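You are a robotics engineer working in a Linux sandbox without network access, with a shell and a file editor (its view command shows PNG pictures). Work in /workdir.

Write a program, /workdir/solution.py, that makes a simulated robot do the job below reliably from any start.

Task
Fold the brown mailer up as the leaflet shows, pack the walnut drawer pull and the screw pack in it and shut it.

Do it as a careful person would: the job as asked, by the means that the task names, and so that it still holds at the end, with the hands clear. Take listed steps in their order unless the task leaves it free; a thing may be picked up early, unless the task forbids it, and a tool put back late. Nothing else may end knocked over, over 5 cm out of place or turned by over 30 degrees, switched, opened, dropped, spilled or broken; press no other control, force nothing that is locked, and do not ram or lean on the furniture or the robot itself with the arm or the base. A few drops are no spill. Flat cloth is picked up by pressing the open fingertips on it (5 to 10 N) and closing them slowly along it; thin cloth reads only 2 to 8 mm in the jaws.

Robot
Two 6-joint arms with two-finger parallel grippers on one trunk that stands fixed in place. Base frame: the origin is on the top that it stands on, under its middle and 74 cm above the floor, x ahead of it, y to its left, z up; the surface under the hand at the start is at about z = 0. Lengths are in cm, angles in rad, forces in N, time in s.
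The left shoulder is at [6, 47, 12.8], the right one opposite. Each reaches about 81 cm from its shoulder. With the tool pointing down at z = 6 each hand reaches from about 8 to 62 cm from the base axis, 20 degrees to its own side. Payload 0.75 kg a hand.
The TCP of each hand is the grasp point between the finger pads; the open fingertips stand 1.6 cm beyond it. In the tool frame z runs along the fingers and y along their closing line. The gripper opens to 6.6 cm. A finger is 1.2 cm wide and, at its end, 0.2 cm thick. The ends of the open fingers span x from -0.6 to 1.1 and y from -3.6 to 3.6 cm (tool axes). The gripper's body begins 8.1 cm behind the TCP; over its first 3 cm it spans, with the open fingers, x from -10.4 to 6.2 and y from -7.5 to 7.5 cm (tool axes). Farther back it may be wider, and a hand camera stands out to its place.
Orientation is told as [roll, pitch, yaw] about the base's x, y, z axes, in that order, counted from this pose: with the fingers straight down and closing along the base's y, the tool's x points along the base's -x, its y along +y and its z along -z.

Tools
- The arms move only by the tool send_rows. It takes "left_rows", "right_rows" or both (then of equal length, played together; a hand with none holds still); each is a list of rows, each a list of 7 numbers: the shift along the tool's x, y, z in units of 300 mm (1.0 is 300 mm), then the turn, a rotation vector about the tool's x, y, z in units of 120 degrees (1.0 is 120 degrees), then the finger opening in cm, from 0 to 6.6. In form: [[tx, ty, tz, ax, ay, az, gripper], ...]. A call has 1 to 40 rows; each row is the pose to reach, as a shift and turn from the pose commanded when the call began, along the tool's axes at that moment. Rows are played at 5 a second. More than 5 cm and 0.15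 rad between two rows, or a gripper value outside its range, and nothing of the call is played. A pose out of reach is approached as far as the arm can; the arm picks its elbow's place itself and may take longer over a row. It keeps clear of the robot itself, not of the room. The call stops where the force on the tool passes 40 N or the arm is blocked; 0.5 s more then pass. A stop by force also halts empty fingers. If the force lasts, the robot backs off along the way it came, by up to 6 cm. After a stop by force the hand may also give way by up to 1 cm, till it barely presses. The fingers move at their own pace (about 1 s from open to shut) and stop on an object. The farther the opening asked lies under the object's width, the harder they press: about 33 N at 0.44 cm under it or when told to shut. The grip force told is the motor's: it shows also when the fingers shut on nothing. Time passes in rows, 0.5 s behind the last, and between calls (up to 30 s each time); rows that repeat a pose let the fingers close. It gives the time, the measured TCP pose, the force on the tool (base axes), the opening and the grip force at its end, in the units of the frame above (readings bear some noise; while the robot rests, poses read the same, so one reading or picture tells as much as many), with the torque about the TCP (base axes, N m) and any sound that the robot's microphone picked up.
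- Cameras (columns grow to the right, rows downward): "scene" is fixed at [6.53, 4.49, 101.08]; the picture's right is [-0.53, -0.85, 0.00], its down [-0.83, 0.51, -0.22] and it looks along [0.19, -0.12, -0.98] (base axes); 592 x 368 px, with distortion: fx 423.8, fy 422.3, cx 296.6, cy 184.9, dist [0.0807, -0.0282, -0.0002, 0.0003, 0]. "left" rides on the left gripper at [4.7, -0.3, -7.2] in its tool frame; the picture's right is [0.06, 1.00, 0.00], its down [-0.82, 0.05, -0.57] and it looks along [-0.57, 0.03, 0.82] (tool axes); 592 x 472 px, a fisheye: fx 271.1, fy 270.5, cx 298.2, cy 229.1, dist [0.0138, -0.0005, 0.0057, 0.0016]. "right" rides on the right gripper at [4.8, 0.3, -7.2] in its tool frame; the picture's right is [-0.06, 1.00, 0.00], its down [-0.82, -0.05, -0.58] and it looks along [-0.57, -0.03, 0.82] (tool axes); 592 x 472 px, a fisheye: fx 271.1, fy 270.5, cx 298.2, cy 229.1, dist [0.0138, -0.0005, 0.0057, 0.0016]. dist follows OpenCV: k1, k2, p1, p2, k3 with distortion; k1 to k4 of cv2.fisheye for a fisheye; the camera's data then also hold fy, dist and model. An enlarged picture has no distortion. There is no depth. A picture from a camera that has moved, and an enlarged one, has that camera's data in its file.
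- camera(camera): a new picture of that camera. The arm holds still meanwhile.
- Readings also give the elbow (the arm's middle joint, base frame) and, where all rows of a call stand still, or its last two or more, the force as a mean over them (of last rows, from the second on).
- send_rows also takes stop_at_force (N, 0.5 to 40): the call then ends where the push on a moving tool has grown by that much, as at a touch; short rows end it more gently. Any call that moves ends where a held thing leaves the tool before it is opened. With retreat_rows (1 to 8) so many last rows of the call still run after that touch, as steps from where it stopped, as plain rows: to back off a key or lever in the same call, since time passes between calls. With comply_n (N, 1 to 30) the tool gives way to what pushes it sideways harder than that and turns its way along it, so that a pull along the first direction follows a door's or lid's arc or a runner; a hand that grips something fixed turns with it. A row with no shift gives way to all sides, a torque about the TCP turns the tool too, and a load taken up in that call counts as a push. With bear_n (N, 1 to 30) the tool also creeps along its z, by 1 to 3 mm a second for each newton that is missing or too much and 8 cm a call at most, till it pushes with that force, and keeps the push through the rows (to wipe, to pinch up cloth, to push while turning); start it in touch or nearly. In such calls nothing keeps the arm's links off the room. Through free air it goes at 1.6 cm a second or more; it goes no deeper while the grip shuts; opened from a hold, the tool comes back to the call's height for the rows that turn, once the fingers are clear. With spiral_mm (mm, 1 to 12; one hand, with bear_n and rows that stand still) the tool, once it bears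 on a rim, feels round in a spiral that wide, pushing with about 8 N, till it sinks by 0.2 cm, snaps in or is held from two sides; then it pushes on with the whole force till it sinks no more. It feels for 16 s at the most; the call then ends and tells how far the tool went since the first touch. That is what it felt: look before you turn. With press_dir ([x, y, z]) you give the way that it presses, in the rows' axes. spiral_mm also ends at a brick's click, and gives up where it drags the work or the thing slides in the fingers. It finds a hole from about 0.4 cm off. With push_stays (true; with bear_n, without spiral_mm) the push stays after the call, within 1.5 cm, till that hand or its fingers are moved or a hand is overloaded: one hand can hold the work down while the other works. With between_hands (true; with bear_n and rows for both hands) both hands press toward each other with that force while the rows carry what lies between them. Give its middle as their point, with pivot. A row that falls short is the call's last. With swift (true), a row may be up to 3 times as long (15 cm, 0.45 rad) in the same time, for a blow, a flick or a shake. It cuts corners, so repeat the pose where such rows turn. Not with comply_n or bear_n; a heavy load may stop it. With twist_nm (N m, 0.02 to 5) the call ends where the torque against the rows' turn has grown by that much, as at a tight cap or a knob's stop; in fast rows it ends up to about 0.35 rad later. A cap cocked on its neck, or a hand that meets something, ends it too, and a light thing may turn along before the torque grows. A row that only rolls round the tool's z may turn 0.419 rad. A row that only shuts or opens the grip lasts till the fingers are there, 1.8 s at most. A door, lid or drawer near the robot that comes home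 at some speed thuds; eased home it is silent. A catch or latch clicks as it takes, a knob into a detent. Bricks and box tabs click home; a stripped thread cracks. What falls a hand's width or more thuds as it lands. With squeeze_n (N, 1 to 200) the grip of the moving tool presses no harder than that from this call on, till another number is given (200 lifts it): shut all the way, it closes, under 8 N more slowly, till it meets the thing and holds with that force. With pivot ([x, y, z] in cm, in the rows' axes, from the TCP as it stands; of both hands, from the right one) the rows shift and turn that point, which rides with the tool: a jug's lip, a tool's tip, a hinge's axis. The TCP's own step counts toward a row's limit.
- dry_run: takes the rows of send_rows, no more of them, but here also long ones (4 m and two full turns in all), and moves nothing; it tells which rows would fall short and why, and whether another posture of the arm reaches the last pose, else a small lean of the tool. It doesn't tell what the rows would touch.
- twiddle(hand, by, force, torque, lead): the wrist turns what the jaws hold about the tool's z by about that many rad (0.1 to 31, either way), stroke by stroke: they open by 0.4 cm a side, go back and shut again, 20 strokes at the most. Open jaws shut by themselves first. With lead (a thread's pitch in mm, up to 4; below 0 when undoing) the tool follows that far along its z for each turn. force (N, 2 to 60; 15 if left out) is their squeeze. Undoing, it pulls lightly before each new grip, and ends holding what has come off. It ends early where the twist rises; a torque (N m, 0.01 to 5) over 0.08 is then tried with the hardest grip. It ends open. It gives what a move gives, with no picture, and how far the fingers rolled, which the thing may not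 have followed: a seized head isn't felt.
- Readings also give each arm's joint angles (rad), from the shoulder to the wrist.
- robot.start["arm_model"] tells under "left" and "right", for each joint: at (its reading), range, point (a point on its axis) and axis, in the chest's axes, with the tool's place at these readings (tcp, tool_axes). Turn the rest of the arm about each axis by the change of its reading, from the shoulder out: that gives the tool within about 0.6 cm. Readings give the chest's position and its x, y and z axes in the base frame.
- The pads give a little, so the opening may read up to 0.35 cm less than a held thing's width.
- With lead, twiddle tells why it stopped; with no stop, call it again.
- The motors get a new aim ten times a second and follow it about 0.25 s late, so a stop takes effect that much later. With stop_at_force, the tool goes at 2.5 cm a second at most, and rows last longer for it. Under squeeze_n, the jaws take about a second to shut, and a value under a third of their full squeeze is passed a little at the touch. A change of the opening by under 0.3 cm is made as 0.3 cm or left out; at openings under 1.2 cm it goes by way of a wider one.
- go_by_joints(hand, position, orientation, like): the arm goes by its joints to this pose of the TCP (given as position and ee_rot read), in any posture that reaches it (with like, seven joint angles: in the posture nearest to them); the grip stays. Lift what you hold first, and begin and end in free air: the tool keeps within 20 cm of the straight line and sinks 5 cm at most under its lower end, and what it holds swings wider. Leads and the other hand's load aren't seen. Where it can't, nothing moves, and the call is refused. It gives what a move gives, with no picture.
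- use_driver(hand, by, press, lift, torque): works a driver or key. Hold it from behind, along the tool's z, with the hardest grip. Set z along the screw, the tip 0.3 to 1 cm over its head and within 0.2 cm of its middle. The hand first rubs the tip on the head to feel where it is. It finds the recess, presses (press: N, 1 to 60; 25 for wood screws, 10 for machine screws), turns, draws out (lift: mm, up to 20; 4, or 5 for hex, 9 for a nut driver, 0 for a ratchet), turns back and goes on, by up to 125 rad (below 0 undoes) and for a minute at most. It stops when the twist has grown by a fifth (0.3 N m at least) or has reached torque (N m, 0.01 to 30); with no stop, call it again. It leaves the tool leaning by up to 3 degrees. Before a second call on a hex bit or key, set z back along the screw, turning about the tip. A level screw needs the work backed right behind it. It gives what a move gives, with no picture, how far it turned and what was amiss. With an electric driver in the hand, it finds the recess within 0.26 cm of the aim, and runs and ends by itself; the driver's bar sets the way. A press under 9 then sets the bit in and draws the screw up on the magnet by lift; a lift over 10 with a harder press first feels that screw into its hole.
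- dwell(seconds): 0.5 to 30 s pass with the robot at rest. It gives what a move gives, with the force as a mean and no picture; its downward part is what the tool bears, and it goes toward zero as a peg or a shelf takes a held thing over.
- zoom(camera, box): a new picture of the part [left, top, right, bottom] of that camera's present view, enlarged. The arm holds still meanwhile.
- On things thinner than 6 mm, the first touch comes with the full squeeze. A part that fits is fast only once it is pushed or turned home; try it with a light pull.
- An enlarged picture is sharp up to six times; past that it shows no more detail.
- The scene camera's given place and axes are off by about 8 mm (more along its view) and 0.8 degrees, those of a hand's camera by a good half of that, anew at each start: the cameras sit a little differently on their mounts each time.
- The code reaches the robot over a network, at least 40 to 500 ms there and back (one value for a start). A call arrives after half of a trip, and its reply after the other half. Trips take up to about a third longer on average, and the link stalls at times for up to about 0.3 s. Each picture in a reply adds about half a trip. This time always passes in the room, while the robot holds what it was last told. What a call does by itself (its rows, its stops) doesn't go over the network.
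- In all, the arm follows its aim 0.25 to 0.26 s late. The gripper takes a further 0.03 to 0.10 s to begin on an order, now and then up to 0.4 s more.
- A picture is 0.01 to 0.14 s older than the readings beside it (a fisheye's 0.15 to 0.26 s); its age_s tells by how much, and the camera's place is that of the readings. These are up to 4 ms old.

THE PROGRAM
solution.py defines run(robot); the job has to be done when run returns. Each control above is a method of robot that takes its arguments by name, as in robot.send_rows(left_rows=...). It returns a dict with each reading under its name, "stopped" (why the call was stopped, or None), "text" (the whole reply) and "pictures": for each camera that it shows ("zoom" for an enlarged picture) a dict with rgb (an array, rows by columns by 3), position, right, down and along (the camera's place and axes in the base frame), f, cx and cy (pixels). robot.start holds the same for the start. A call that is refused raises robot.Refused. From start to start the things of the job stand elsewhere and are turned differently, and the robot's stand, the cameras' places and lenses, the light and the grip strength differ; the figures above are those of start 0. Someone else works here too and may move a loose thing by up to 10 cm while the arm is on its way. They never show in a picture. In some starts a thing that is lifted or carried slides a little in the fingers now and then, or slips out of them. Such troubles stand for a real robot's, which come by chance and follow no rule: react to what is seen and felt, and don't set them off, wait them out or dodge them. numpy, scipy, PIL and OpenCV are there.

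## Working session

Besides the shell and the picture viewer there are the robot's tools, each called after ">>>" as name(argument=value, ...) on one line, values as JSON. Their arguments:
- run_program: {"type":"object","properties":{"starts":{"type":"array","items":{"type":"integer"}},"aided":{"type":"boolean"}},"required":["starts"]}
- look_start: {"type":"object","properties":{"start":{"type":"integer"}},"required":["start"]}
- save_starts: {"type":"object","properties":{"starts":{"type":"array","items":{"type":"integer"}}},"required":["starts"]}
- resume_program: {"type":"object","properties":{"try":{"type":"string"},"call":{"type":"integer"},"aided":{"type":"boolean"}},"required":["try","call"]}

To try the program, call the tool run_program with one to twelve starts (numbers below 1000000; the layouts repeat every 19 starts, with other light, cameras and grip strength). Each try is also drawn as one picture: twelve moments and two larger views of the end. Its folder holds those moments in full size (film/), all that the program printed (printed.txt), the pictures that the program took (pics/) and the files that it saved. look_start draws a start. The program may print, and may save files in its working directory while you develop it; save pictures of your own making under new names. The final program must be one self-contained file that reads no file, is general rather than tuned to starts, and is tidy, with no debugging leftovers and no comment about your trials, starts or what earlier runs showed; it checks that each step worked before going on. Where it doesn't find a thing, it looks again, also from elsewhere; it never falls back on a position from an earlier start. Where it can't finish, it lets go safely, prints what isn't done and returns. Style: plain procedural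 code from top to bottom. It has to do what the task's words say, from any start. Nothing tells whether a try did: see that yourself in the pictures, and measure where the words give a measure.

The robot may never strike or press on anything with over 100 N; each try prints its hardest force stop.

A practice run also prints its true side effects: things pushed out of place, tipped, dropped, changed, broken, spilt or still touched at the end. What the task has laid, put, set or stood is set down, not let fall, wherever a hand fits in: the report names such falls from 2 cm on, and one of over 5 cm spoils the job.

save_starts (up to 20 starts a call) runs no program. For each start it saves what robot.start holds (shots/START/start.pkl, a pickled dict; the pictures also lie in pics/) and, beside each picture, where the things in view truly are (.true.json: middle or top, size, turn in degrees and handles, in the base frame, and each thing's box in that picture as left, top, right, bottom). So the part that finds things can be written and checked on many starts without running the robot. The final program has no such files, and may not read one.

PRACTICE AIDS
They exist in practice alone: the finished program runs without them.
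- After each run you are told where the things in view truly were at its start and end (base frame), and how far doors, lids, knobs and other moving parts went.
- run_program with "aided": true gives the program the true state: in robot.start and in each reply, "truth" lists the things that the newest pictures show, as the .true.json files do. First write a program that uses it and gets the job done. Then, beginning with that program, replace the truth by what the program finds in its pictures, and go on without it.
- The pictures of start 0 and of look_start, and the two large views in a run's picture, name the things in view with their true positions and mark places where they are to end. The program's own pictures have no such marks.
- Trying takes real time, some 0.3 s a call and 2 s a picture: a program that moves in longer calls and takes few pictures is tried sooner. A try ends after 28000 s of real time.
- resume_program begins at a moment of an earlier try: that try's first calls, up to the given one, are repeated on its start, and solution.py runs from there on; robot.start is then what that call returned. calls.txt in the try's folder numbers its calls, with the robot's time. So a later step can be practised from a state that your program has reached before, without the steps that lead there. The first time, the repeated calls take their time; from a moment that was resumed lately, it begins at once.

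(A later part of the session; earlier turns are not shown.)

>>> run_program(starts=[19,26,40,46,53,56,57,58,59,60,61,62], aided=true)

```text
start 19: the program ran to its end; ended at 1038 s after 407 calls; force stops 0; side effects: none; picture: runs/058_start19/film.png
truly, at the start (base frame, cm): brown mailer middle [22.3, 5.4, 0.2], turned -62.0 degrees; walnut drawer pull middle [18.9, -28.0, 1.3], turned -86.0 degrees; brown mailer inside top [22.7, 5.6, 0.3], turned -62.0 degrees; screw pack middle [40.0, -21.4, 1.1], turned 174.0 degrees; brown mailer lid middle [36.0, 12.6, 0.2], turned to -0.0 degrees (shut 90.0, open 0.0); brown mailer back wall middle [29.2, 9.0, 0.2], turned to -0.0 degrees (shut 90.0, open 0.0); brown mailer right lid wing middle [40.8, 3.7, 0.2], turned to 0.0 degrees (shut 90.0, open 0.0); brown mailer right back ear middle [34.4, -1.0, 0.2], turned to 0.0 degrees (shut 90.0, open 0.0); brown mailer tuck flap middle [42.4, 16.0, 0.2], turned to -0.0 degrees (shut 90.0, open 0.0); brown mailer left lid wing middle [31.3, 21.6, 0.2], turned to 0.0 degrees (shut 90.0, open 0.0); brown mailer right outer wall middle [28.0, -5.2, 0.2], turned to -0.0 degrees (shut 90.0, open 0.0); brown mailer left back ear middle [23.8, 18.9, 0.2], turned to 0.0 degrees (shut 90.0, open 0.0); brown mailer right wall top middle [29.4, -7.9, 0.2], turned to -0.0 degrees (shut 90.0, open 0.0); brown mailer right inner wall middle [30.7, -10.4, 0.2], turned to 0.0 degrees (shut 90.0, open 0.0); brown mailer left outer wall middle [16.7, 16.0, 0.2], turned to -0.0 degrees (shut 90.0, open 0.0); mailer leaflet middle [61.5, 10.1, 13.3], turned -86.0 degrees
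truly, at the end (base frame, cm): brown mailer middle [18.3, 2.3, 0.2], turned -87.0 degrees; walnut drawer pull middle [16.8, 2.0, 1.6], turned -88.0 degrees; brown mailer inside top [18.7, 2.3, 0.3], turned -87.0 degrees; brown mailer left wall top middle [17.8, 11.3, 5.4], turned to 94.9 degrees (shut 90.0, open 0.0); brown mailer right wall top middle [18.8, -6.7, 5.5], turned to 87.1 degrees (shut 90.0, open 0.0); brown mailer left lid wing middle [17.9, 10.1, 3.4], turned to 103.0 degrees (shut 90.0, open 0.0); brown mailer left outer wall middle [17.8, 11.6, 2.8], turned to 89.5 degrees (shut 90.0, open 0.0); brown mailer left back ear middle [20.6, 11.5, 2.6], turned to 89.4 degrees (shut 90.0, open 0.0); brown mailer left inner wall middle [17.8, 10.9, 2.8], turned to 84.3 degrees (shut 90.0, open 0.0); brown mailer left front ear middle [14.8, 11.1, 2.7], turned to 89.4 degrees (shut 90.0, open 0.0); brown mailer right outer wall middle [18.9, -7.0, 2.8], turned to 89.5 degrees (shut 90.0, open 0.0); brown mailer right inner wall middle [18.8, -6.3, 2.9], turned to 92.1 degrees (shut 90.0, open 0.0); brown mailer right lid wing middle [18.8, -5.4, 3.4], turned to 103.0 degrees (shut 90.0, open 0.0); brown mailer right back ear middle [21.7, -6.5, 2.6], turned to 89.4 degrees (shut 90.0, open 0.0); brown mailer right front ear middle [15.9, -6.9, 2.7], turned to 89.4 degrees (shut 90.0, open 0.0); brown mailer lid middle [18.3, 2.3, 5.2], turned to 91.3 degrees (shut 90.0, open 0.0)
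truly, parts that move: brown mailer lid turns from 90 (shut) to 0 (open) degrees: -0 at the start, -38.5 to 91.3 on the way, 91.3 at the end; brown mailer back wall turns from 90 (shut) to 0 (open) degrees: -0 at the start, -0 to 147.6 on the way, 91.4 at the end; brown mailer right lid wing turns from 90 (shut) to 0 (open) degrees: 0 at the start, -2.3 to 172 on the way, 103 at the end; brown mailer right back ear turns from 90 (shut) to 0 (open) degrees: 0 at the start, -27.6 to 165.1 on the way, 89.4 at the end; brown mailer tuck flap turns from 90 (shut) to 0 (open) degrees: -0 at the start, -0.5 to 117 on the way, 88.2 at the end; brown mailer left lid wing turns from 90 (shut) to 0 (open) degrees: 0 at the start, 0 to 172 on the way, 103 at the end; brown mailer right outer wall turns from 90 (shut) to 0 (open) degrees: -0 at the start, -0.1 to 90.6 on the way, 89.5 at the end; brown mailer left back ear turns from 90 (shut) to 0 (open) degrees: 0 at the start, -27.6 to 167 on the way, 89.4 at the end

start 26: the program ran to its end; ended at 1149 s after 411 calls; force stops 0; side effects: none; picture: runs/058_start26/film.png
truly, at the start (base frame, cm): brown mailer middle [22.4, 2.1, 0.2], turned -79.0 degrees; walnut drawer pull middle [21.8, -26.9, 1.3], turned -45.0 degrees; brown mailer inside top [22.8, 2.1, 0.3], turned -79.0 degrees; screw pack middle [35.0, -23.5, 1.1], turned -108.0 degrees; brown mailer back wall middle [30.1, 3.5, 0.2], turned to -0.0 degrees (shut 90.0, open 0.0); brown mailer right back ear middle [32.0, -7.5, 0.2], turned to 0.0 degrees (shut 90.0, open 0.0); brown mailer right outer wall middle [24.6, -9.7, 0.2], turned to -0.0 degrees (shut 90.0, open 0.0); brown mailer lid middle [37.6, 4.9, 0.2], turned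 to -0.0 degrees (shut 90.0, open 0.0); brown mailer right lid wing middle [39.5, -5.0, 0.2], turned to 0.0 degrees (shut 90.0, open 0.0); brown mailer right wall top middle [25.2, -12.7, 0.2], turned to -0.0 degrees (shut 90.0, open 0.0); brown mailer front wall middle [14.8, 0.6, 0.2], turned to 0.0 degrees (shut 90.0, open 0.0); brown mailer right inner wall middle [25.7, -15.5, 0.2], turned to 0.0 degrees (shut 90.0, open 0.0); brown mailer left back ear middle [27.9, 14.5, 0.2], turned to 0.0 degrees (shut 90.0, open 0.0); brown mailer right front ear middle [16.9, -10.4, 0.2], turned to -0.0 degrees (shut 90.0, open 0.0); brown mailer left outer wall middle [20.2, 13.9, 0.2], turned to -0.0 degrees (shut 90.0, open 0.0); brown mailer left lid wing middle [35.8, 14.9, 0.2], turned to 0.0 degrees (shut 90.0, open 0.0)
truly, at the end (base frame, cm): brown mailer middle [17.1, 1.4, 0.2], turned -93.0 degrees; walnut drawer pull middle [15.7, 1.3, 1.6], turned -93.0 degrees; brown mailer inside top [17.5, 1.4, 0.3], turned -93.0 degrees; brown mailer left wall top middle [17.5, 10.4, 5.4], turned to 92.0 degrees (shut 90.0, open 0.0); brown mailer right wall top middle [16.7, -7.6, 5.5], turned to 87.9 degrees (shut 90.0, open 0.0); brown mailer left lid wing middle [17.4, 9.2, 3.6], turned to 103.1 degrees (shut 90.0, open 0.0); brown mailer left outer wall middle [17.5, 10.8, 2.8], turned to 89.5 degrees (shut 90.0, open 0.0); brown mailer left back ear middle [20.3, 10.3, 2.6], turned to 89.4 degrees (shut 90.0, open 0.0); brown mailer left inner wall middle [17.5, 10.1, 2.9], turned to 87.2 degrees (shut 90.0, open 0.0); brown mailer left front ear middle [14.5, 10.6, 2.7], turned to 89.4 degrees (shut 90.0, open 0.0); brown mailer right lid wing middle [16.7,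 -6.3, 3.6], turned to 103.1 degrees (shut 90.0, open 0.0); brown mailer right outer wall middle [16.7, -7.9, 2.8], turned to 89.5 degrees (shut 90.0, open 0.0); brown mailer right back ear middle [19.5, -7.7, 2.6], turned to 89.4 degrees (shut 90.0, open 0.0); brown mailer right inner wall middle [16.7, -7.2, 2.9], turned to 91.3 degrees (shut 90.0, open 0.0); brown mailer right front ear middle [13.7, -7.4, 2.7], turned to 89.4 degrees (shut 90.0, open 0.0); brown mailer lid middle [17.1, 1.4, 5.5], turned to 88.5 degrees (shut 90.0, open 0.0)
truly, parts that move: brown mailer back wall turns from 90 (shut) to 0 (open) degrees: -0 at the start, -0 to 145.9 on the way, 91.4 at the end; brown mailer right back ear turns from 90 (shut) to 0 (open) degrees: 0 at the start, -22.6 to 166.9 on the way, 89.4 at the end; brown mailer right outer wall turns from 90 (shut) to 0 (open) degrees: -0 at the start, -0 to 90.6 on the way, 89.5 at the end; brown mailer lid turns from 90 (shut) to 0 (open) degrees: -0 at the start, -37.9 to 88.5 on the way, 88.5 at the end; brown mailer right lid wing turns from 90 (shut) to 0 (open) degrees: 0 at the start, -2.7 to 172 on the way, 103.1 at the end; brown mailer right wall top turns from 90 (shut) to 0 (open) degrees: -0 at the start, -0.6 to 99.3 on the way, 87.9 at the end; brown mailer front wall turns from 90 (shut) to 0 (open) degrees: 0 at the start, 0 to 148.3 on the way, 89 at the end; brown mailer right inner wall turns from 90 (shut) to 0 (open) degrees: 0 at the start, 0 to 131.1 on the way, 91.3 at the end

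start 40: the program ran to its end; ended at 1136 s after 418 calls; force stops 0; side effects: none; picture: runs/058_start40/film.png
truly, at the start (base frame, cm): brown mailer middle [16.6, 8.7, 0.2], turned -100.0 degrees; walnut drawer pull middle [24.1, -24.6, 1.3], turned 158.0 degrees; brown mailer inside top [17.0, 8.7, 0.3], turned -100.0 degrees; screw pack middle [24.8, -33.3, 1.1], turned 63.0 degrees; brown mailer lid middle [31.8, 5.9, 0.2], turned to -0.0 degrees (shut 90.0, open 0.0); brown mailer tuck flap middle [38.9, 4.6, 0.2], turned to -0.0 degrees (shut 90.0, open 0.0); brown mailer right lid wing middle [30.0, -4.0, 0.2], turned to 0.0 degrees (shut 90.0, open 0.0); brown mailer back wall middle [24.3, 7.3, 0.2], turned to -0.0 degrees (shut 90.0, open 0.0); brown mailer left lid wing middle [33.7, 15.8, 0.2], turned to 0.0 degrees (shut 90.0, open 0.0); brown mailer right back ear middle [22.1, -3.7, 0.2], turned to 0.0 degrees (shut 90.0, open 0.0); brown mailer left back ear middle [26.2, 18.4, 0.2], turned to 0.0 degrees (shut 90.0, open 0.0); brown mailer right outer wall middle [14.4, -3.1, 0.2], turned to -0.0 degrees (shut 90.0, open 0.0); brown mailer left outer wall middle [18.8, 20.5, 0.2], turned to -0.0 degrees (shut 90.0, open 0.0); brown mailer right wall top middle [13.9, -6.0, 0.2], turned to -0.0 degrees (shut 90.0, open 0.0); mailer leaflet middle [64.4, 1.0, 13.3], turned -90.0 degrees; brown mailer left wall top middle [19.3, 23.5, 0.2], turned to -0.0 degrees (shut 90.0, open 0.0)
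truly, at the end (base frame, cm): brown mailer middle [17.5, 2.3, 0.2], turned -91.0 degrees; walnut drawer pull middle [16.0, 2.3, 1.6], turned -91.0 degrees; brown mailer inside top [17.9, 2.3, 0.3], turned -91.0 degrees; brown mailer left wall top middle [17.7, 11.3, 5.4], turned to 93.9 degrees (shut 90.0, open 0.0); brown mailer right wall top middle [17.3, -6.7, 5.5], turned to 85.0 degrees (shut 90.0, open 0.0); brown mailer left lid wing middle [17.7, 10.0, 3.4], turned to 103.1 degrees (shut 90.0, open 0.0); brown mailer left outer wall middle [17.7, 11.6, 2.8], turned to 89.5 degrees (shut 90.0, open 0.0); brown mailer left back ear middle [20.6, 11.2, 2.6], turned to 89.4 degrees (shut 90.0, open 0.0); brown mailer left inner wall middle [17.7, 10.9, 2.8], turned to 85.3 degrees (shut 90.0, open 0.0); brown mailer left front ear middle [14.7, 11.3, 2.7], turned to 89.4 degrees (shut 90.0, open 0.0); brown mailer right outer wall middle [17.3, -7.1, 2.8], turned to 89.5 degrees (shut 90.0, open 0.0); brown mailer right back ear middle [20.2, -6.8, 2.6], turned to 89.4 degrees (shut 90.0, open 0.0); brown mailer right inner wall middle [17.4, -6.4, 2.9], turned to 94.2 degrees (shut 90.0, open 0.0); brown mailer right lid wing middle [17.4, -5.5, 3.4], turned to 103.0 degrees (shut 90.0, open 0.0); brown mailer lid middle [17.6, 2.3, 5.2], turned to 91.2 degrees (shut 90.0, open 0.0); brown mailer right front ear middle [14.4, -6.7, 2.7], turned to 89.4 degrees (shut 90.0, open 0.0)
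truly, parts that move: brown mailer lid turns from 90 (shut) to 0 (open) degrees: -0 at the start, -39.1 to 91.3 on the way, 91.2 at the end; brown mailer tuck flap turns from 90 (shut) to 0 (open) degrees: -0 at the start, -1.1 to 114.1 on the way, 88.3 at the end; brown mailer right lid wing turns from 90 (shut) to 0 (open) degrees: 0 at the start, -3 to 172 on the way, 103 at the end; brown mailer back wall turns from 90 (shut) to 0 (open) degrees: -0 at the start, -0 to 146.4 on the way, 91.4 at the end; brown mailer left lid wing turns from 90 (shut) to 0 (open) degrees: 0 at the start, 0 to 172 on the way, 103.1 at the end; brown mailer right back ear turns from 90 (shut) to 0 (open) degrees: 0 at the start, -24.1 to 165.5 on the way, 89.4 at the end; brown mailer left back ear turns from 90 (shut) to 0 (open) degrees: 0 at the start, -24.1 to 164.5 on the way, 89.4 at the end; brown mailer right outer wall turns from 90 (shut) to 0 (open) degrees: -0 at the start, -0.3 to 90.5 on the way, 89.5 at the end

start 46: the program ran to its end; ended at 1140 s after 446 calls; force stops 1, the hardest at 62 N; side effects: none; picture: runs/058_start46/film.png
truly, at the start (base frame, cm): brown mailer middle [26.9, -0.2, 0.2], turned -51.0 degrees; walnut drawer pull middle [39.9, -33.7, 1.3], turned -151.0 degrees; brown mailer inside top [27.2, 0.0, 0.3], turned -51.0 degrees; screw pack middle [16.4, -33.7, 1.1], turned -50.0 degrees; brown mailer back wall middle [33.0, 4.7, 0.2], turned to -0.0 degrees (shut 90.0, open 0.0); brown mailer front wall middle [20.9, -5.1, 0.2], turned to 0.0 degrees (shut 90.0, open 0.0); brown mailer right outer wall middle [34.4, -9.6, 0.2], turned to -0.0 degrees (shut 90.0, open 0.0); brown mailer right back ear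 middle [39.9, -4.2, 0.2], turned to 0.0 degrees (shut 90.0, open 0.0); brown mailer right front ear middle [28.0, -13.8, 0.2], turned to -0.0 degrees (shut 90.0, open 0.0); brown mailer right wall top middle [36.3, -11.9, 0.2], turned to -0.0 degrees (shut 90.0, open 0.0); brown mailer left outer wall middle [19.4, 9.1, 0.2], turned to -0.0 degrees (shut 90.0, open 0.0); brown mailer lid middle [39.0, 9.5, 0.2], turned to -0.0 degrees (shut 90.0, open 0.0); brown mailer left back ear middle [25.9, 13.3, 0.2], turned to 0.0 degrees (shut 90.0, open 0.0); brown mailer left front ear middle [13.9, 3.7, 0.2], turned to -0.0 degrees (shut 90.0, open 0.0); brown mailer right inner wall middle [38.1, -14.1, 0.2], turned to 0.0 degrees (shut 90.0, open 0.0); brown mailer right lid wing middle [45.4, 1.6, 0.2], turned to 0.0 degrees (shut 90.0, open 0.0)
truly, at the end (base frame, cm): brown mailer middle [17.4, 1.2, 0.2], turned -87.0 degrees; walnut drawer pull middle [16.0, 1.1, 1.6], turned -88.0 degrees; brown mailer inside top [17.8, 1.2, 0.3], turned -87.0 degrees; brown mailer left wall top middle [16.9, 10.2, 5.4], turned to 92.5 degrees (shut 90.0, open 0.0); brown mailer right wall top middle [17.8, -7.8, 5.5], turned to 81.0 degrees (shut 90.0, open 0.0); brown mailer left outer wall middle [16.9, 10.5, 2.8], turned to 89.5 degrees (shut 90.0, open 0.0); brown mailer left back ear middle [19.8, 10.4, 2.6], turned to 89.4 degrees (shut 90.0, open 0.0); brown mailer left lid wing middle [17.0, 9.0, 3.4], turned to 103.1 degrees (shut 90.0, open 0.0); brown mailer left inner wall middle [16.9, 9.8, 2.9], turned to 86.7 degrees (shut 90.0, open 0.0); brown mailer right outer wall middle [17.9, -8.1, 2.8], turned to 89.5 degrees (shut 90.0, open 0.0); brown mailer right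 inner wall middle [17.8, -7.4, 3.0], turned to 98.1 degrees (shut 90.0, open 0.0); brown mailer right lid wing middle [17.8, -6.6, 3.4], turned to 102.9 degrees (shut 90.0, open 0.0); brown mailer right back ear middle [20.7, -7.6, 2.6], turned to 89.5 degrees (shut 90.0, open 0.0); brown mailer left front ear middle [13.9, 10.1, 2.7], turned to 89.4 degrees (shut 90.0, open 0.0); brown mailer right front ear middle [14.9, -7.9, 2.7], turned to 89.4 degrees (shut 90.0, open 0.0); brown mailer lid middle [17.4, 1.2, 5.2], turned to 91.3 degrees (shut 90.0, open 0.0)
truly, parts that move: brown mailer back wall turns from 90 (shut) to 0 (open) degrees: -0 at the start, -0 to 146.9 on the way, 91.3 at the end; brown mailer front wall turns from 90 (shut) to 0 (open) degrees: 0 at the start, 0 to 145.3 on the way, 89.2 at the end; brown mailer right outer wall turns from 90 (shut) to 0 (open) degrees: -0 at the start, -0.2 to 90.5 on the way, 89.5 at the end; brown mailer right back ear turns from 90 (shut) to 0 (open) degrees: 0 at the start, -25.5 to 163.7 on the way, 89.5 at the end; brown mailer right front ear turns from 90 (shut) to 0 (open) degrees: -0 at the start, -25.4 to 167 on the way, 89.4 at the end; brown mailer right wall top turns from 90 (shut) to 0 (open) degrees: -0 at the start, -0.6 to 99.1 on the way, 81 at the end; brown mailer left outer wall turns from 90 (shut) to 0 (open) degrees: -0 at the start, -4 to 90.5 on the way, 89.5 at the end; brown mailer lid turns from 90 (shut) to 0 (open) degrees: -0 at the start, -38.4 to 91.4 on the way, 91.3 at the end

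start 53: the program ran to its end; ended at 1042 s after 403 calls; force stops 0; side effects: none; picture: runs/058_start53/film.png
truly, at the start (base frame, cm): brown mailer middle [17.6, 8.7, 0.2], turned -105.0 degrees; walnut drawer pull middle [5.9, -17.9, 1.3], turned 28.0 degrees; brown mailer inside top [18.0, 8.6, 0.3], turned -105.0 degrees; screw pack middle [23.3, -23.2, 1.1], turned -115.0 degrees; brown mailer lid middle [32.6, 4.7, 0.2], turned to -0.0 degrees (shut 90.0, open 0.0); brown mailer left lid wing middle [35.3, 14.5, 0.2], turned to 0.0 degrees (shut 90.0, open 0.0); brown mailer tuck flap middle [39.6, 2.8, 0.2], turned to -0.0 degrees (shut 90.0, open 0.0); brown mailer back wall middle [25.2, 6.7, 0.2], turned to -0.0 degrees (shut 90.0, open 0.0); brown mailer left back ear middle [28.0, 17.6, 0.2], turned to 0.0 degrees (shut 90.0, open 0.0); brown mailer right lid wing middle [30.0, -5.1, 0.2], turned to 0.0 degrees (shut 90.0, open 0.0); mailer leaflet middle [58.0, 14.7, 13.3], turned -101.0 degrees; brown mailer left outer wall middle [20.8, 20.3, 0.2], turned to -0.0 degrees (shut 90.0, open 0.0); brown mailer right back ear middle [22.1, -4.1, 0.2], turned to 0.0 degrees (shut 90.0, open 0.0); brown mailer left wall top middle [21.5, 23.2, 0.2], turned to -0.0 degrees (shut 90.0, open 0.0); brown mailer left inner wall middle [22.3, 26.0, 0.2], turned to -0.0 degrees (shut 90.0, open 0.0); brown mailer right outer wall middle [14.5, -2.8, 0.2], turned to -0.0 degrees (shut 90.0, open 0.0)
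truly, at the end (base frame, cm): brown mailer middle [17.3, 0.9, 0.2], turned -92.0 degrees; walnut drawer pull middle [15.8, 0.9, 1.6], turned 87.0 degrees; brown mailer inside top [17.7, 0.9, 0.3], turned -92.0 degrees; brown mailer left wall top middle [17.6, 9.9, 5.4], turned to 94.9 degrees (shut 90.0, open 0.0); brown mailer right wall top middle [17.0, -8.1, 5.5], turned to 89.7 degrees (shut 90.0, open 0.0); brown mailer left outer wall middle [17.6, 10.2, 2.8], turned to 89.5 degrees (shut 90.0, open 0.0); brown mailer left lid wing middle [17.6, 8.6, 3.4], turned to 103.0 degrees (shut 90.0, open 0.0); brown mailer left back ear middle [20.5, 9.8, 2.6], turned to 89.4 degrees (shut 90.0, open 0.0); brown mailer left inner wall middle [17.6, 9.5, 2.8], turned to 84.3 degrees (shut 90.0, open 0.0); brown mailer right outer wall middle [16.9, -8.5, 2.8], turned to 89.5 degrees (shut 90.0, open 0.0); brown mailer left front ear middle [14.7, 10.0, 2.7], turned to 89.4 degrees (shut 90.0, open 0.0); brown mailer right back ear middle [19.8, -8.2, 2.6], turned to 89.4 degrees (shut 90.0, open 0.0); brown mailer right lid wing middle [17.0, -6.9, 3.4], turned to 103.0 degrees (shut 90.0, open 0.0); brown mailer right inner wall middle [17.0, -7.8, 2.9], turned to 89.5 degrees (shut 90.0, open 0.0); brown mailer right front ear middle [14.0, -8.0, 2.7], turned to 89.4 degrees (shut 90.0, open 0.0); brown mailer lid middle [17.3, 0.9, 5.2], turned to 91.3 degrees (shut 90.0, open 0.0)
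truly, parts that move: brown mailer lid turns from 90 (shut) to 0 (open) degrees: -0 at the start, -39.3 to 91.3 on the way, 91.3 at the end; brown mailer left lid wing turns from 90 (shut) to 0 (open) degrees: 0 at the start, -0.4 to 172 on the way, 103 at the end; brown mailer tuck flap turns from 90 (shut) to 0 (open) degrees: -0 at the start, -0.3 to 117 on the way, 88.3 at the end; brown mailer back wall turns from 90 (shut) to 0 (open) degrees: -0 at the start, -0 to 148.1 on the way, 91.4 at the end; brown mailer left back ear turns from 90 (shut) to 0 (open) degrees: 0 at the start, -27.8 to 166.1 on the way, 89.4 at the end; brown mailer right lid wing turns from 90 (shut) to 0 (open) degrees: 0 at the start, -4.6 to 172 on the way, 103 at the end; brown mailer left outer wall turns from 90 (shut) to 0 (open) degrees: -0 at the start, -4.2 to 90.5 on the way, 89.5 at the end; brown mailer right back ear turns from 90 (shut) to 0 (open) degrees: 0 at the start, -27.8 to 163.8 on the way, 89.4 at the end

start 56: the program ran to its end; ended at 1108 s after 410 calls; force stops 0; side effects: none; picture: runs/058_start56/film.png
truly, at the start (base frame, cm): brown mailer middle [16.6, 3.1, 0.2], turned -125.0 degrees; walnut drawer pull middle [31.0, -29.9, 1.3], turned -11.0 degrees; brown mailer inside top [16.9, 2.8, 0.3], turned -125.0 degrees; screw pack middle [22.1, -22.1, 1.1], turned 146.0 degrees; brown mailer lid middle [29.2, -5.8, 0.2], turned to -0.0 degrees (shut 90.0, open 0.0); brown mailer back wall middle [23.0, -1.4, 0.2], turned to -0.0 degrees (shut 90.0, open 0.0); brown mailer left lid wing middle [35.1, 2.5, 0.2], turned to 0.0 degrees (shut 90.0, open 0.0); brown mailer left back ear middle [29.3, 7.9, 0.2], turned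 to 0.0 degrees (shut 90.0, open 0.0); brown mailer tuck flap middle [35.2, -9.9, 0.2], turned to -0.0 degrees (shut 90.0, open 0.0); brown mailer right lid wing middle [23.5, -14.1, 0.2], turned to 0.0 degrees (shut 90.0, open 0.0); brown mailer left outer wall middle [23.4, 12.9, 0.2], turned to -0.0 degrees (shut 90.0, open 0.0); brown mailer right back ear middle [16.4, -10.5, 0.2], turned to 0.0 degrees (shut 90.0, open 0.0); brown mailer left wall top middle [25.2, 15.4, 0.2], turned to -0.0 degrees (shut 90.0, open 0.0); mailer leaflet middle [54.1, -1.3, 13.3], turned -99.0 degrees; brown mailer left inner wall middle [26.8, 17.7, 0.2], turned to -0.0 degrees (shut 90.0, open 0.0); brown mailer right outer wall middle [9.7, -6.8, 0.2], turned to -0.0 degrees (shut 90.0, open 0.0)
truly, at the end (base frame, cm): brown mailer middle [16.7, 1.3, 0.2], turned -94.0 degrees; walnut drawer pull middle [15.4, 1.5, 1.6], turned 86.0 degrees; brown mailer inside top [17.0, 1.3, 0.3], turned -94.0 degrees; brown mailer left wall top middle [17.3, 10.3, 5.4], turned to 94.9 degrees (shut 90.0, open 0.0); brown mailer right wall top middle [16.0, -7.7, 5.5], turned to 90.4 degrees (shut 90.0, open 0.0); brown mailer left lid wing middle [17.1, 9.1, 3.6], turned to 103.0 degrees (shut 90.0, open 0.0); brown mailer left outer wall middle [17.3, 10.6, 2.8], turned to 89.5 degrees (shut 90.0, open 0.0); brown mailer left back ear middle [20.1, 10.1, 2.6], turned to 89.4 degrees (shut 90.0, open 0.0); brown mailer left inner wall middle [17.2, 9.9, 2.8], turned to 84.3 degrees (shut 90.0, open 0.0); brown mailer left front ear middle [14.3, 10.5, 2.7], turned to 89.4 degrees (shut 90.0, open 0.0); brown mailer right back ear middle [18.9, -7.9, 2.6], turned to 89.4 degrees (shut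 90.0, open 0.0); brown mailer right lid wing middle [16.1, -6.4, 3.6], turned to 103.0 degrees (shut 90.0, open 0.0); brown mailer right outer wall middle [16.0, -8.0, 2.8], turned to 89.5 degrees (shut 90.0, open 0.0); brown mailer right inner wall middle [16.1, -7.3, 2.9], turned to 88.8 degrees (shut 90.0, open 0.0); brown mailer right front ear middle [13.1, -7.5, 2.7], turned to 89.4 degrees (shut 90.0, open 0.0); brown mailer lid middle [16.7, 1.3, 5.5], turned to 88.2 degrees (shut 90.0, open 0.0)
truly, parts that move: brown mailer lid turns from 90 (shut) to 0 (open) degrees: -0 at the start, -37.8 to 88.2 on the way, 88.2 at the end; brown mailer back wall turns from 90 (shut) to 0 (open) degrees: -0 at the start, -0 to 147.2 on the way, 91.3 at the end; brown mailer left lid wing turns from 90 (shut) to 0 (open) degrees: 0 at the start, 0 to 172 on the way, 103 at the end; brown mailer left back ear turns from 90 (shut) to 0 (open) degrees: 0 at the start, -26.3 to 163.1 on the way, 89.4 at the end; brown mailer tuck flap turns from 90 (shut) to 0 (open) degrees: -0 at the start, -1.3 to 117 on the way, 91.3 at the end; brown mailer right lid wing turns from 90 (shut) to 0 (open) degrees: 0 at the start, -4.9 to 172 on the way, 103 at the end; brown mailer left outer wall turns from 90 (shut) to 0 (open) degrees: -0 at the start, -2.1 to 90.5 on the way, 89.5 at the end; brown mailer right back ear turns from 90 (shut) to 0 (open) degrees: 0 at the start, -26.3 to 164.6 on the way, 89.4 at the end

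start 57: the program ran to its end; ended at 1142 s after 419 calls; force stops 0; side effects: none; picture: runs/058_start57/film.png
truly, at the start (base frame, cm): brown mailer middle [22.3, 5.4, 0.2], turned -62.0 degrees; walnut drawer pull middle [18.9, -28.0, 1.3], turned -86.0 degrees; brown mailer inside top [22.7, 5.6, 0.3], turned -62.0 degrees; screw pack middle [40.0, -21.4, 1.1], turned 174.0 degrees; brown mailer right back ear middle [34.4, -1.0, 0.2], turned to 0.0 degrees (shut 90.0, open 0.0); brown mailer back wall middle [29.2, 9.0, 0.2], turned to -0.0 degrees (shut 90.0, open 0.0); brown mailer right outer wall middle [28.0, -5.2, 0.2], turned to -0.0 degrees (shut 90.0, open 0.0); brown mailer right wall top middle [29.4, -7.9, 0.2], turned to -0.0 degrees (shut 90.0, open 0.0); brown mailer right lid wing middle [40.8, 3.7, 0.2], turned to 0.0 degrees (shut 90.0, open 0.0); brown mailer lid middle [36.0, 12.6, 0.2], turned to -0.0 degrees (shut 90.0, open 0.0); brown mailer right inner wall middle [30.7, -10.4, 0.2], turned to 0.0 degrees (shut 90.0, open 0.0); brown mailer right front ear middle [20.8, -8.1, 0.2], turned to -0.0 degrees (shut 90.0, open 0.0); brown mailer front wall middle [15.5, 1.7, 0.2], turned to 0.0 degrees (shut 90.0, open 0.0); brown mailer left back ear middle [23.8, 18.9, 0.2], turned to 0.0 degrees (shut 90.0, open 0.0); brown mailer left outer wall middle [16.7, 16.0, 0.2], turned to -0.0 degrees (shut 90.0, open 0.0); brown mailer tuck flap middle [42.4, 16.0, 0.2], turned to -0.0 degrees (shut 90.0, open 0.0)
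truly, at the end (base frame, cm): brown mailer middle [17.8, 1.2, 0.2], turned -92.0 degrees; walnut drawer pull middle [16.3, 1.2, 1.6], turned -92.0 degrees; brown mailer inside top [18.2, 1.2, 0.3], turned -92.0 degrees; brown mailer left wall top middle [18.2, 10.2, 5.4], turned to 93.7 degrees (shut 90.0, open 0.0); brown mailer right wall top middle [17.5, -7.8, 5.5], turned to 86.1 degrees (shut 90.0, open 0.0); brown mailer left lid wing middle [18.1, 9.0, 3.6], turned to 103.1 degrees (shut 90.0, open 0.0); brown mailer left outer wall middle [18.2, 10.6, 2.8], turned to 89.5 degrees (shut 90.0, open 0.0); brown mailer left back ear middle [21.0, 10.1, 2.6], turned to 89.4 degrees (shut 90.0, open 0.0); brown mailer left inner wall middle [18.1, 9.9, 2.8], turned to 85.5 degrees (shut 90.0, open 0.0); brown mailer right lid wing middle [17.5, -6.5, 3.6], turned to 103.1 degrees (shut 90.0, open 0.0); brown mailer right outer wall middle [17.5, -8.1, 2.8], turned to 89.5 degrees (shut 90.0, open 0.0); brown mailer right back ear middle [20.3, -7.9, 2.6], turned to 89.4 degrees (shut 90.0, open 0.0); brown mailer left front ear middle [15.2, 10.3, 2.7], turned to 89.4 degrees (shut 90.0, open 0.0); brown mailer right inner wall middle [17.5, -7.4, 2.9], turned to 93.1 degrees (shut 90.0, open 0.0); brown mailer right front ear middle [14.5, -7.7, 2.7], turned to 89.4 degrees (shut 90.0, open 0.0); brown mailer lid middle [17.8, 1.2, 5.5], turned to 88.4 degrees (shut 90.0, open 0.0)
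truly, parts that move: brown mailer right back ear turns from 90 (shut) to 0 (open) degrees: 0 at the start, -26.2 to 167.9 on the way, 89.4 at the end; brown mailer back wall turns from 90 (shut) to 0 (open) degrees: -0 at the start, -0 to 147.2 on the way, 91.4 at the end; brown mailer right outer wall turns from 90 (shut) to 0 (open) degrees: -0 at the start, -0.1 to 90.6 on the way, 89.5 at the end; brown mailer right wall top turns from 90 (shut) to 0 (open) degrees: -0 at the start, -0.6 to 99.3 on the way, 86.1 at the end; brown mailer right lid wing turns from 90 (shut) to 0 (open) degrees: 0 at the start, -2.6 to 172 on the way, 103.1 at the end; brown mailer lid turns from 90 (shut) to 0 (open) degrees: -0 at the start, -38.4 to 88.4 on the way, 88.4 at the end; brown mailer right inner wall turns from 90 (shut) to 0 (open) degrees: 0 at the start, 0 to 133 on the way, 93.1 at the end; brown mailer right front ear turns from 90 (shut) to 0 (open) degrees: -0 at the start, -34.1 to 165.6 on the way, 89.4 at the end

start 58: the program ran to its end; ended at 1012 s after 416 calls; force stops 0; side effects: none; picture: runs/058_start58/film.png
truly, at the start (base frame, cm): brown mailer middle [25.0, -3.6, 0.2], turned -59.0 degrees; walnut drawer pull middle [21.8, -32.5, 1.3], turned -1.0 degrees; brown mailer inside top [25.3, -3.4, 0.3], turned -59.0 degrees; screw pack middle [45.5, -14.9, 1.1], turned -134.0 degrees; brown mailer lid middle [38.2, 4.2, 0.2], turned to -0.0 degrees (shut 90.0, open 0.0); brown mailer back wall middle [31.7, 0.4, 0.2], turned to -0.0 degrees (shut 90.0, open 0.0); brown mailer left lid wing middle [33.1, 13.0, 0.2], turned to 0.0 degrees (shut 90.0, open 0.0); brown mailer tuck flap middle [44.5, 8.0, 0.2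], turned to -0.0 degrees (shut 90.0, open 0.0); brown mailer right lid wing middle [43.5, -4.4, 0.2], turned to 0.0 degrees (shut 90.0, open 0.0); brown mailer left back ear middle [25.8, 9.9, 0.2], turned to 0.0 degrees (shut 90.0, open 0.0); brown mailer right back ear middle [37.3, -9.4, 0.2], turned to 0.0 degrees (shut 90.0, open 0.0); brown mailer left outer wall middle [18.8, 6.7, 0.2], turned to -0.0 degrees (shut 90.0, open 0.0); brown mailer right outer wall middle [31.1, -14.0, 0.2], turned to -0.0 degrees (shut 90.0, open 0.0); brown mailer left wall top middle [17.3, 9.3, 0.2], turned to -0.0 degrees (shut 90.0, open 0.0); brown mailer right wall top middle [32.6, -16.5, 0.2], turned to -0.0 degrees (shut 90.0, open 0.0); brown mailer front wall middle [18.3, -7.6, 0.2], turned to 0.0 degrees (shut 90.0, open 0.0)
truly, at the end (base frame, cm): brown mailer middle [17.8, 1.7, 0.2], turned -87.0 degrees; walnut drawer pull middle [16.2, 1.6, 1.6], turned 92.0 degrees; brown mailer inside top [18.2, 1.7, 0.3], turned -87.0 degrees; brown mailer left wall top middle [17.4, 10.7, 5.4], turned to 94.1 degrees (shut 90.0, open 0.0); brown mailer right wall top middle [18.3, -7.3, 5.5], turned to 82.0 degrees (shut 90.0, open 0.0); brown mailer left outer wall middle [17.4, 11.0, 2.8], turned to 89.5 degrees (shut 90.0, open 0.0); brown mailer left lid wing middle [17.5, 9.5, 3.4], turned to 103.0 degrees (shut 90.0, open 0.0); brown mailer left back ear middle [20.2, 10.8, 2.6], turned to 89.5 degrees (shut 90.0, open 0.0); brown mailer left inner wall middle [17.4, 10.3, 2.8], turned to 85.1 degrees (shut 90.0, open 0.0); brown mailer left front ear middle [14.4, 10.5, 2.7], turned to 89.4 degrees (shut 90.0, open 0.0); brown mailer right outer wall middle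 [18.3, -7.6, 2.8], turned to 89.5 degrees (shut 90.0, open 0.0); brown mailer right inner wall middle [18.3, -6.9, 3.0], turned to 97.2 degrees (shut 90.0, open 0.0); brown mailer right lid wing middle [18.3, -6.1, 3.4], turned to 103.0 degrees (shut 90.0, open 0.0); brown mailer right back ear middle [21.1, -7.2, 2.6], turned to 89.5 degrees (shut 90.0, open 0.0); brown mailer right front ear middle [15.3, -7.5, 2.7], turned to 89.4 degrees (shut 90.0, open 0.0); brown mailer lid middle [17.9, 1.7, 5.2], turned to 91.3 degrees (shut 90.0, open 0.0)
truly, parts that move: brown mailer lid turns from 90 (shut) to 0 (open) degrees: -0 at the start, -38.6 to 91.3 on the way, 91.3 at the end; brown mailer back wall turns from 90 (shut) to 0 (open) degrees: -0 at the start, -0 to 146.4 on the way, 91.4 at the end; brown mailer left lid wing turns from 90 (shut) to 0 (open) degrees: 0 at the start, 0 to 172 on the way, 103 at the end; brown mailer tuck flap turns from 90 (shut) to 0 (open) degrees: -0 at the start, -0 to 117 on the way, 88.2 at the end; brown mailer right lid wing turns from 90 (shut) to 0 (open) degrees: 0 at the start, -1.9 to 172 on the way, 103 at the end; brown mailer left back ear turns from 90 (shut) to 0 (open) degrees: 0 at the start, -23.8 to 172 on the way, 89.5 at the end; brown mailer right back ear turns from 90 (shut) to 0 (open) degrees: 0 at the start, -23.8 to 167.8 on the way, 89.5 at the end; brown mailer left outer wall turns from 90 (shut) to 0 (open) degrees: -0 at the start, -3.8 to 90.6 on the way, 89.5 at the end

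start 59: the program ran to its end; ended at 990 s after 420 calls; force stops 0; side effects: none; picture: runs/058_start59/film.png
truly, at the start (base frame, cm): brown mailer middle [16.6, 8.7, 0.2], turned -100.0 degrees; walnut drawer pull middle [24.1, -24.7, 1.3], turned 158.0 degrees; brown mailer inside top [17.0, 8.6, 0.3], turned -100.0 degrees; screw pack middle [24.8, -33.3, 1.1], turned 63.0 degrees; brown mailer right lid wing middle [30.0, -4.0, 0.2], turned to 0.0 degrees (shut 90.0, open 0.0); brown mailer lid middle [31.8, 5.9, 0.2], turned to -0.0 degrees (shut 90.0, open 0.0); brown mailer right back ear middle [22.1, -3.7, 0.2], turned to 0.0 degrees (shut 90.0, open 0.0); brown mailer back wall middle [24.3, 7.3, 0.2], turned to -0.0 degrees (shut 90.0, open 0.0); brown mailer tuck flap middle [38.9, 4.6, 0.2], turned to -0.0 degrees (shut 90.0, open 0.0); brown mailer right outer wall middle [14.4, -3.1, 0.2], turned to -0.0 degrees (shut 90.0, open 0.0); brown mailer left lid wing middle [33.7, 15.8, 0.2], turned to 0.0 degrees (shut 90.0, open 0.0); brown mailer right wall top middle [13.9, -6.0, 0.2], turned to -0.0 degrees (shut 90.0, open 0.0); brown mailer right inner wall middle [13.3, -8.9, 0.2], turned to 0.0 degrees (shut 90.0, open 0.0); brown mailer left back ear middle [26.2, 18.4, 0.2], turned to 0.0 degrees (shut 90.0, open 0.0); brown mailer right front ear middle [7.0, -0.9, 0.2], turned to -0.0 degrees (shut 90.0, open 0.0); brown mailer front wall middle [9.0, 10.1, 0.2], turned to 0.0 degrees (shut 90.0, open 0.0)
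truly, at the end (base frame, cm): brown mailer middle [17.3, 1.9, 0.2], turned -92.0 degrees; walnut drawer pull middle [15.5, 1.8, 1.6], turned -92.0 degrees; brown mailer inside top [17.7, 1.9, 0.3], turned -92.0 degrees; brown mailer left wall top middle [17.6, 10.9, 5.4], turned to 94.9 degrees (shut 90.0, open 0.0); brown mailer right wall top middle [16.9, -7.1, 5.5], turned to 90.0 degrees (shut 90.0, open 0.0); brown mailer left lid wing middle [17.5, 9.7, 3.6], turned to 103.0 degrees (shut 90.0, open 0.0); brown mailer left outer wall middle [17.6, 11.3, 2.8], turned to 89.5 degrees (shut 90.0, open 0.0); brown mailer left back ear middle [20.5, 10.8, 2.6], turned to 89.4 degrees (shut 90.0, open 0.0); brown mailer left inner wall middle [17.6, 10.5, 2.8], turned to 84.3 degrees (shut 90.0, open 0.0); brown mailer left front ear middle [14.7, 11.0, 2.7], turned to 89.4 degrees (shut 90.0, open 0.0); brown mailer right outer wall middle [16.9, -7.4, 2.8], turned to 89.5 degrees (shut 90.0, open 0.0); brown mailer right lid wing middle [16.9, -5.8, 3.6], turned to 103.0 degrees (shut 90.0, open 0.0); brown mailer right back ear middle [19.8, -7.2, 2.6], turned to 89.4 degrees (shut 90.0, open 0.0); brown mailer right inner wall middle [16.9, -6.7, 2.9], turned to 89.2 degrees (shut 90.0, open 0.0); brown mailer lid middle [17.3, 1.9, 5.4], turned to 88.8 degrees (shut 90.0, open 0.0); brown mailer right front ear middle [13.9, -7.0, 2.7], turned to 89.4 degrees (shut 90.0, open 0.0)
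truly, parts that move: brown mailer right lid wing turns from 90 (shut) to 0 (open) degrees: 0 at the start, -3.9 to 172 on the way, 103 at the end; brown mailer lid turns from 90 (shut) to 0 (open) degrees: -0 at the start, -40.4 to 88.8 on the way, 88.8 at the end; brown mailer right back ear turns from 90 (shut) to 0 (open) degrees: 0 at the start, -26.7 to 164.8 on the way, 89.4 at the end; brown mailer back wall turns from 90 (shut) to 0 (open) degrees: -0 at the start, -0 to 147.3 on the way, 91.3 at the end; brown mailer tuck flap turns from 90 (shut) to 0 (open) degrees: -0 at the start, -0.9 to 117 on the way, 90.7 at the end; brown mailer right outer wall turns from 90 (shut) to 0 (open) degrees: -0 at the start, -0 to 90.5 on the way, 89.5 at the end; brown mailer left lid wing turns from 90 (shut) to 0 (open) degrees: 0 at the start, -0.5 to 172 on the way, 103 at the end; brown mailer right wall top turns from 90 (shut) to 0 (open) degrees: -0 at the start, -0.6 to 99.1 on the way, 90 at the end

start 60: the program ran to its end; ended at 1085 s after 454 calls; force stops 0; side effects: none; picture: runs/058_start60/film.png
truly, at the start (base frame, cm): brown mailer middle [23.6, 1.2, 0.2], turned 66.0 degrees; walnut drawer pull middle [20.6, 32.7, 1.3], turned 167.0 degrees; brown mailer inside top [23.2, 1.3, 0.3], turned 66.0 degrees; screw pack middle [26.6, 24.1, 1.1], turned 159.0 degrees; brown mailer right inner wall middle [30.7, 17.6, 0.2], turned to 0.0 degrees (shut 90.0, open 0.0); brown mailer right wall top middle [29.6, 14.9, 0.2], turned to -0.0 degrees (shut 90.0, open 0.0); brown mailer right back ear middle [21.1, 14.5, 0.2], turned to 0.0 degrees (shut 90.0, open 0.0); brown mailer right lid wing middle [13.4, 16.6,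 0.2], turned to 0.0 degrees (shut 90.0, open 0.0); brown mailer right outer wall middle [28.4, 12.2, 0.2], turned to -0.0 degrees (shut 90.0, open 0.0); brown mailer right front ear middle [35.1, 8.4, 0.2], turned to -0.0 degrees (shut 90.0, open 0.0); brown mailer left front ear middle [26.1, -12.2, 0.2], turned to -0.0 degrees (shut 90.0, open 0.0); brown mailer left inner wall middle [16.5, -15.2, 0.2], turned to -0.0 degrees (shut 90.0, open 0.0)
truly, at the end (base frame, cm): brown mailer middle [17.4, 1.7, 0.2], turned -91.0 degrees; walnut drawer pull middle [16.1, 1.8, 1.6], turned 88.0 degrees; brown mailer left wall top middle [17.6, 10.7, 5.4], turned to 94.0 degrees (shut 90.0, open 0.0); brown mailer right wall top middle [17.2, -7.3, 5.5], turned to 78.9 degrees (shut 90.0, open 0.0); brown mailer left outer wall middle [17.6, 11.0, 2.8], turned to 89.5 degrees (shut 90.0, open 0.0); brown mailer left lid wing middle [17.6, 9.5, 3.4], turned to 103.0 degrees (shut 90.0, open 0.0); brown mailer left inner wall middle [17.6, 10.3, 2.8], turned to 85.2 degrees (shut 90.0, open 0.0); brown mailer left front ear middle [14.6, 10.8, 2.7], turned to 89.4 degrees (shut 90.0, open 0.0); brown mailer right outer wall middle [17.2, -7.7, 2.8], turned to 89.6 degrees (shut 90.0, open 0.0); brown mailer right back ear middle [20.1, -7.4, 2.6], turned to 89.5 degrees (shut 90.0, open 0.0); brown mailer right inner wall middle [17.2, -6.9, 3.0], turned to 100.2 degrees (shut 90.0, open 0.0); brown mailer right lid wing middle [17.3, -6.1, 3.4], turned to 103.0 degrees (shut 90.0, open 0.0); brown mailer right front ear middle [14.3, -7.2, 2.7], turned to 89.4 degrees (shut 90.0, open 0.0); brown mailer lid middle [17.4, 1.7, 5.2], turned to 91.3 degrees (shut 90.0,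 open 0.0); brown mailer back wall middle [22.5, 1.6, 2.8], turned to 91.3 degrees (shut 90.0, open 0.0); brown mailer tuck flap middle [12.5, 1.8, 2.7], turned to 88.2 degrees (shut 90.0, open 0.0)
truly, parts that move: brown mailer right inner wall turns from 90 (shut) to 0 (open) degrees: 0 at the start, 0 to 133.1 on the way, 100.2 at the end; brown mailer right wall top turns from 90 (shut) to 0 (open) degrees: -0 at the start, -0.7 to 99.3 on the way, 78.9 at the end; brown mailer right back ear turns from 90 (shut) to 0 (open) degrees: 0 at the start, -28.3 to 168.6 on the way, 89.5 at the end; brown mailer right lid wing turns from 90 (shut) to 0 (open) degrees: 0 at the start, -4.7 to 172 on the way, 103 at the end; brown mailer right outer wall turns from 90 (shut) to 0 (open) degrees: -0 at the start, -0.2 to 90.6 on the way, 89.6 at the end; brown mailer right front ear turns from 90 (shut) to 0 (open) degrees: -0 at the start, -30.2 to 168.5 on the way, 89.4 at the end; brown mailer left front ear turns from 90 (shut) to 0 (open) degrees: -0 at the start, -30.2 to 133.4 on the way, 89.4 at the end; brown mailer left inner wall turns from 90 (shut) to 0 (open) degrees: -0 at the start, -0 to 124.3 on the way, 85.2 at the end

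start 61: the program ran to its end; ended at 1086 s after 398 calls; force stops 0; side effects: none; picture: runs/058_start61/film.png
truly, at the start (base frame, cm): brown mailer middle [16.3, 5.6, 0.2], turned -88.0 degrees; walnut drawer pull middle [13.6, -30.7, 1.3], turned 19.0 degrees; brown mailer inside top [16.7, 5.6, 0.3], turned -88.0 degrees; screw pack middle [27.6, -24.3, 1.1], turned 20.0 degrees; brown mailer right inner wall middle [16.9, -12.3, 0.2], turned to 0.0 degrees (shut 90.0, open 0.0); brown mailer right lid wing middle [32.1, -3.9, 0.2], turned to 0.0 degrees (shut 90.0, open 0.0); brown mailer right back ear middle [24.3, -5.3, 0.2], turned to 0.0 degrees (shut 90.0, open 0.0); brown mailer right wall top middle [16.8, -9.4, 0.2], turned to -0.0 degrees (shut 90.0, open 0.0); brown mailer left lid wing middle [31.4, 16.3, 0.2], turned to 0.0 degrees (shut 90.0, open 0.0); brown mailer left inner wall middle [15.7, 23.5, 0.2], turned to -0.0 degrees (shut 90.0, open 0.0); brown mailer right outer wall middle [16.7, -6.4, 0.2], turned to -0.0 degrees (shut 90.0, open 0.0); brown mailer left back ear middle [23.5, 17.1, 0.2], turned to 0.0 degrees (shut 90.0, open 0.0); brown mailer left wall top middle [15.8, 20.6, 0.2], turned to -0.0 degrees (shut 90.0, open 0.0)
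truly, at the end (base frame, cm): brown mailer middle [16.1, 1.5, 0.2], turned -91.0 degrees; walnut drawer pull middle [14.5, 1.5, 1.6], turned 88.0 degrees; brown mailer inside top [16.5, 1.5, 0.3], turned -91.0 degrees; brown mailer left wall top middle [16.3, 10.5, 5.4], turned to 93.0 degrees (shut 90.0, open 0.0); brown mailer right wall top middle [15.8, -7.5, 5.5], turned to 85.9 degrees (shut 90.0, open 0.0); brown mailer left lid wing middle [16.2, 9.2, 3.6], turned to 103.0 degrees (shut 90.0, open 0.0); brown mailer left outer wall middle [16.3, 10.8, 2.8], turned to 89.5 degrees (shut 90.0, open 0.0); brown mailer left back ear middle [19.2, 10.4, 2.6], turned to 89.4 degrees (shut 90.0, open 0.0); brown mailer left inner wall middle [16.3, 10.1, 2.8], turned to 86.3 degrees (shut 90.0, open 0.0); brown mailer left front ear middle [13.3, 10.6, 2.7], turned to 89.4 degrees (shut 90.0, open 0.0); brown mailer right back ear middle [18.7, -7.6, 2.6], turned to 89.4 degrees (shut 90.0, open 0.0); brown mailer right lid wing middle [15.8, -6.3, 3.6], turned to 103.0 degrees (shut 90.0, open 0.0); brown mailer right outer wall middle [15.8, -7.9, 2.8], turned to 89.5 degrees (shut 90.0, open 0.0); brown mailer right inner wall middle [15.8, -7.2, 2.9], turned to 93.3 degrees (shut 90.0, open 0.0); brown mailer right front ear middle [12.9, -7.5, 2.7], turned to 89.4 degrees (shut 90.0, open 0.0); brown mailer lid middle [16.1, 1.5, 5.5], turned to 88.5 degrees (shut 90.0, open 0.0)
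truly, parts that move: brown mailer right inner wall turns from 90 (shut) to 0 (open) degrees: 0 at the start, 0 to 134.2 on the way, 93.3 at the end; brown mailer right lid wing turns from 90 (shut) to 0 (open) degrees: 0 at the start, -2 to 172 on the way, 103 at the end; brown mailer right back ear turns from 90 (shut) to 0 (open) degrees: 0 at the start, -27.8 to 164.4 on the way, 89.4 at the end; brown mailer right wall top turns from 90 (shut) to 0 (open) degrees: -0 at the start, -0.6 to 99.5 on the way, 85.9 at the end; brown mailer left lid wing turns from 90 (shut) to 0 (open) degrees: 0 at the start, -0.8 to 172 on the way, 103 at the end; brown mailer left inner wall turns from 90 (shut) to 0 (open) degrees: -0 at the start, -0 to 133.8 on the way, 86.3 at the end; brown mailer right outer wall turns from 90 (shut) to 0 (open) degrees: -0 at the start, -0.2 to 90.5 on the way, 89.5 at the end; brown mailer left back ear turns from 90 (shut) to 0 (open) degrees: 0 at the start, -27.8 to 165.2 on the way, 89.4 at the end

start 62: the program ran to its end; ended at 1075 s after 408 calls; force stops 0; side effects: none; picture: runs/058_start62/film.png
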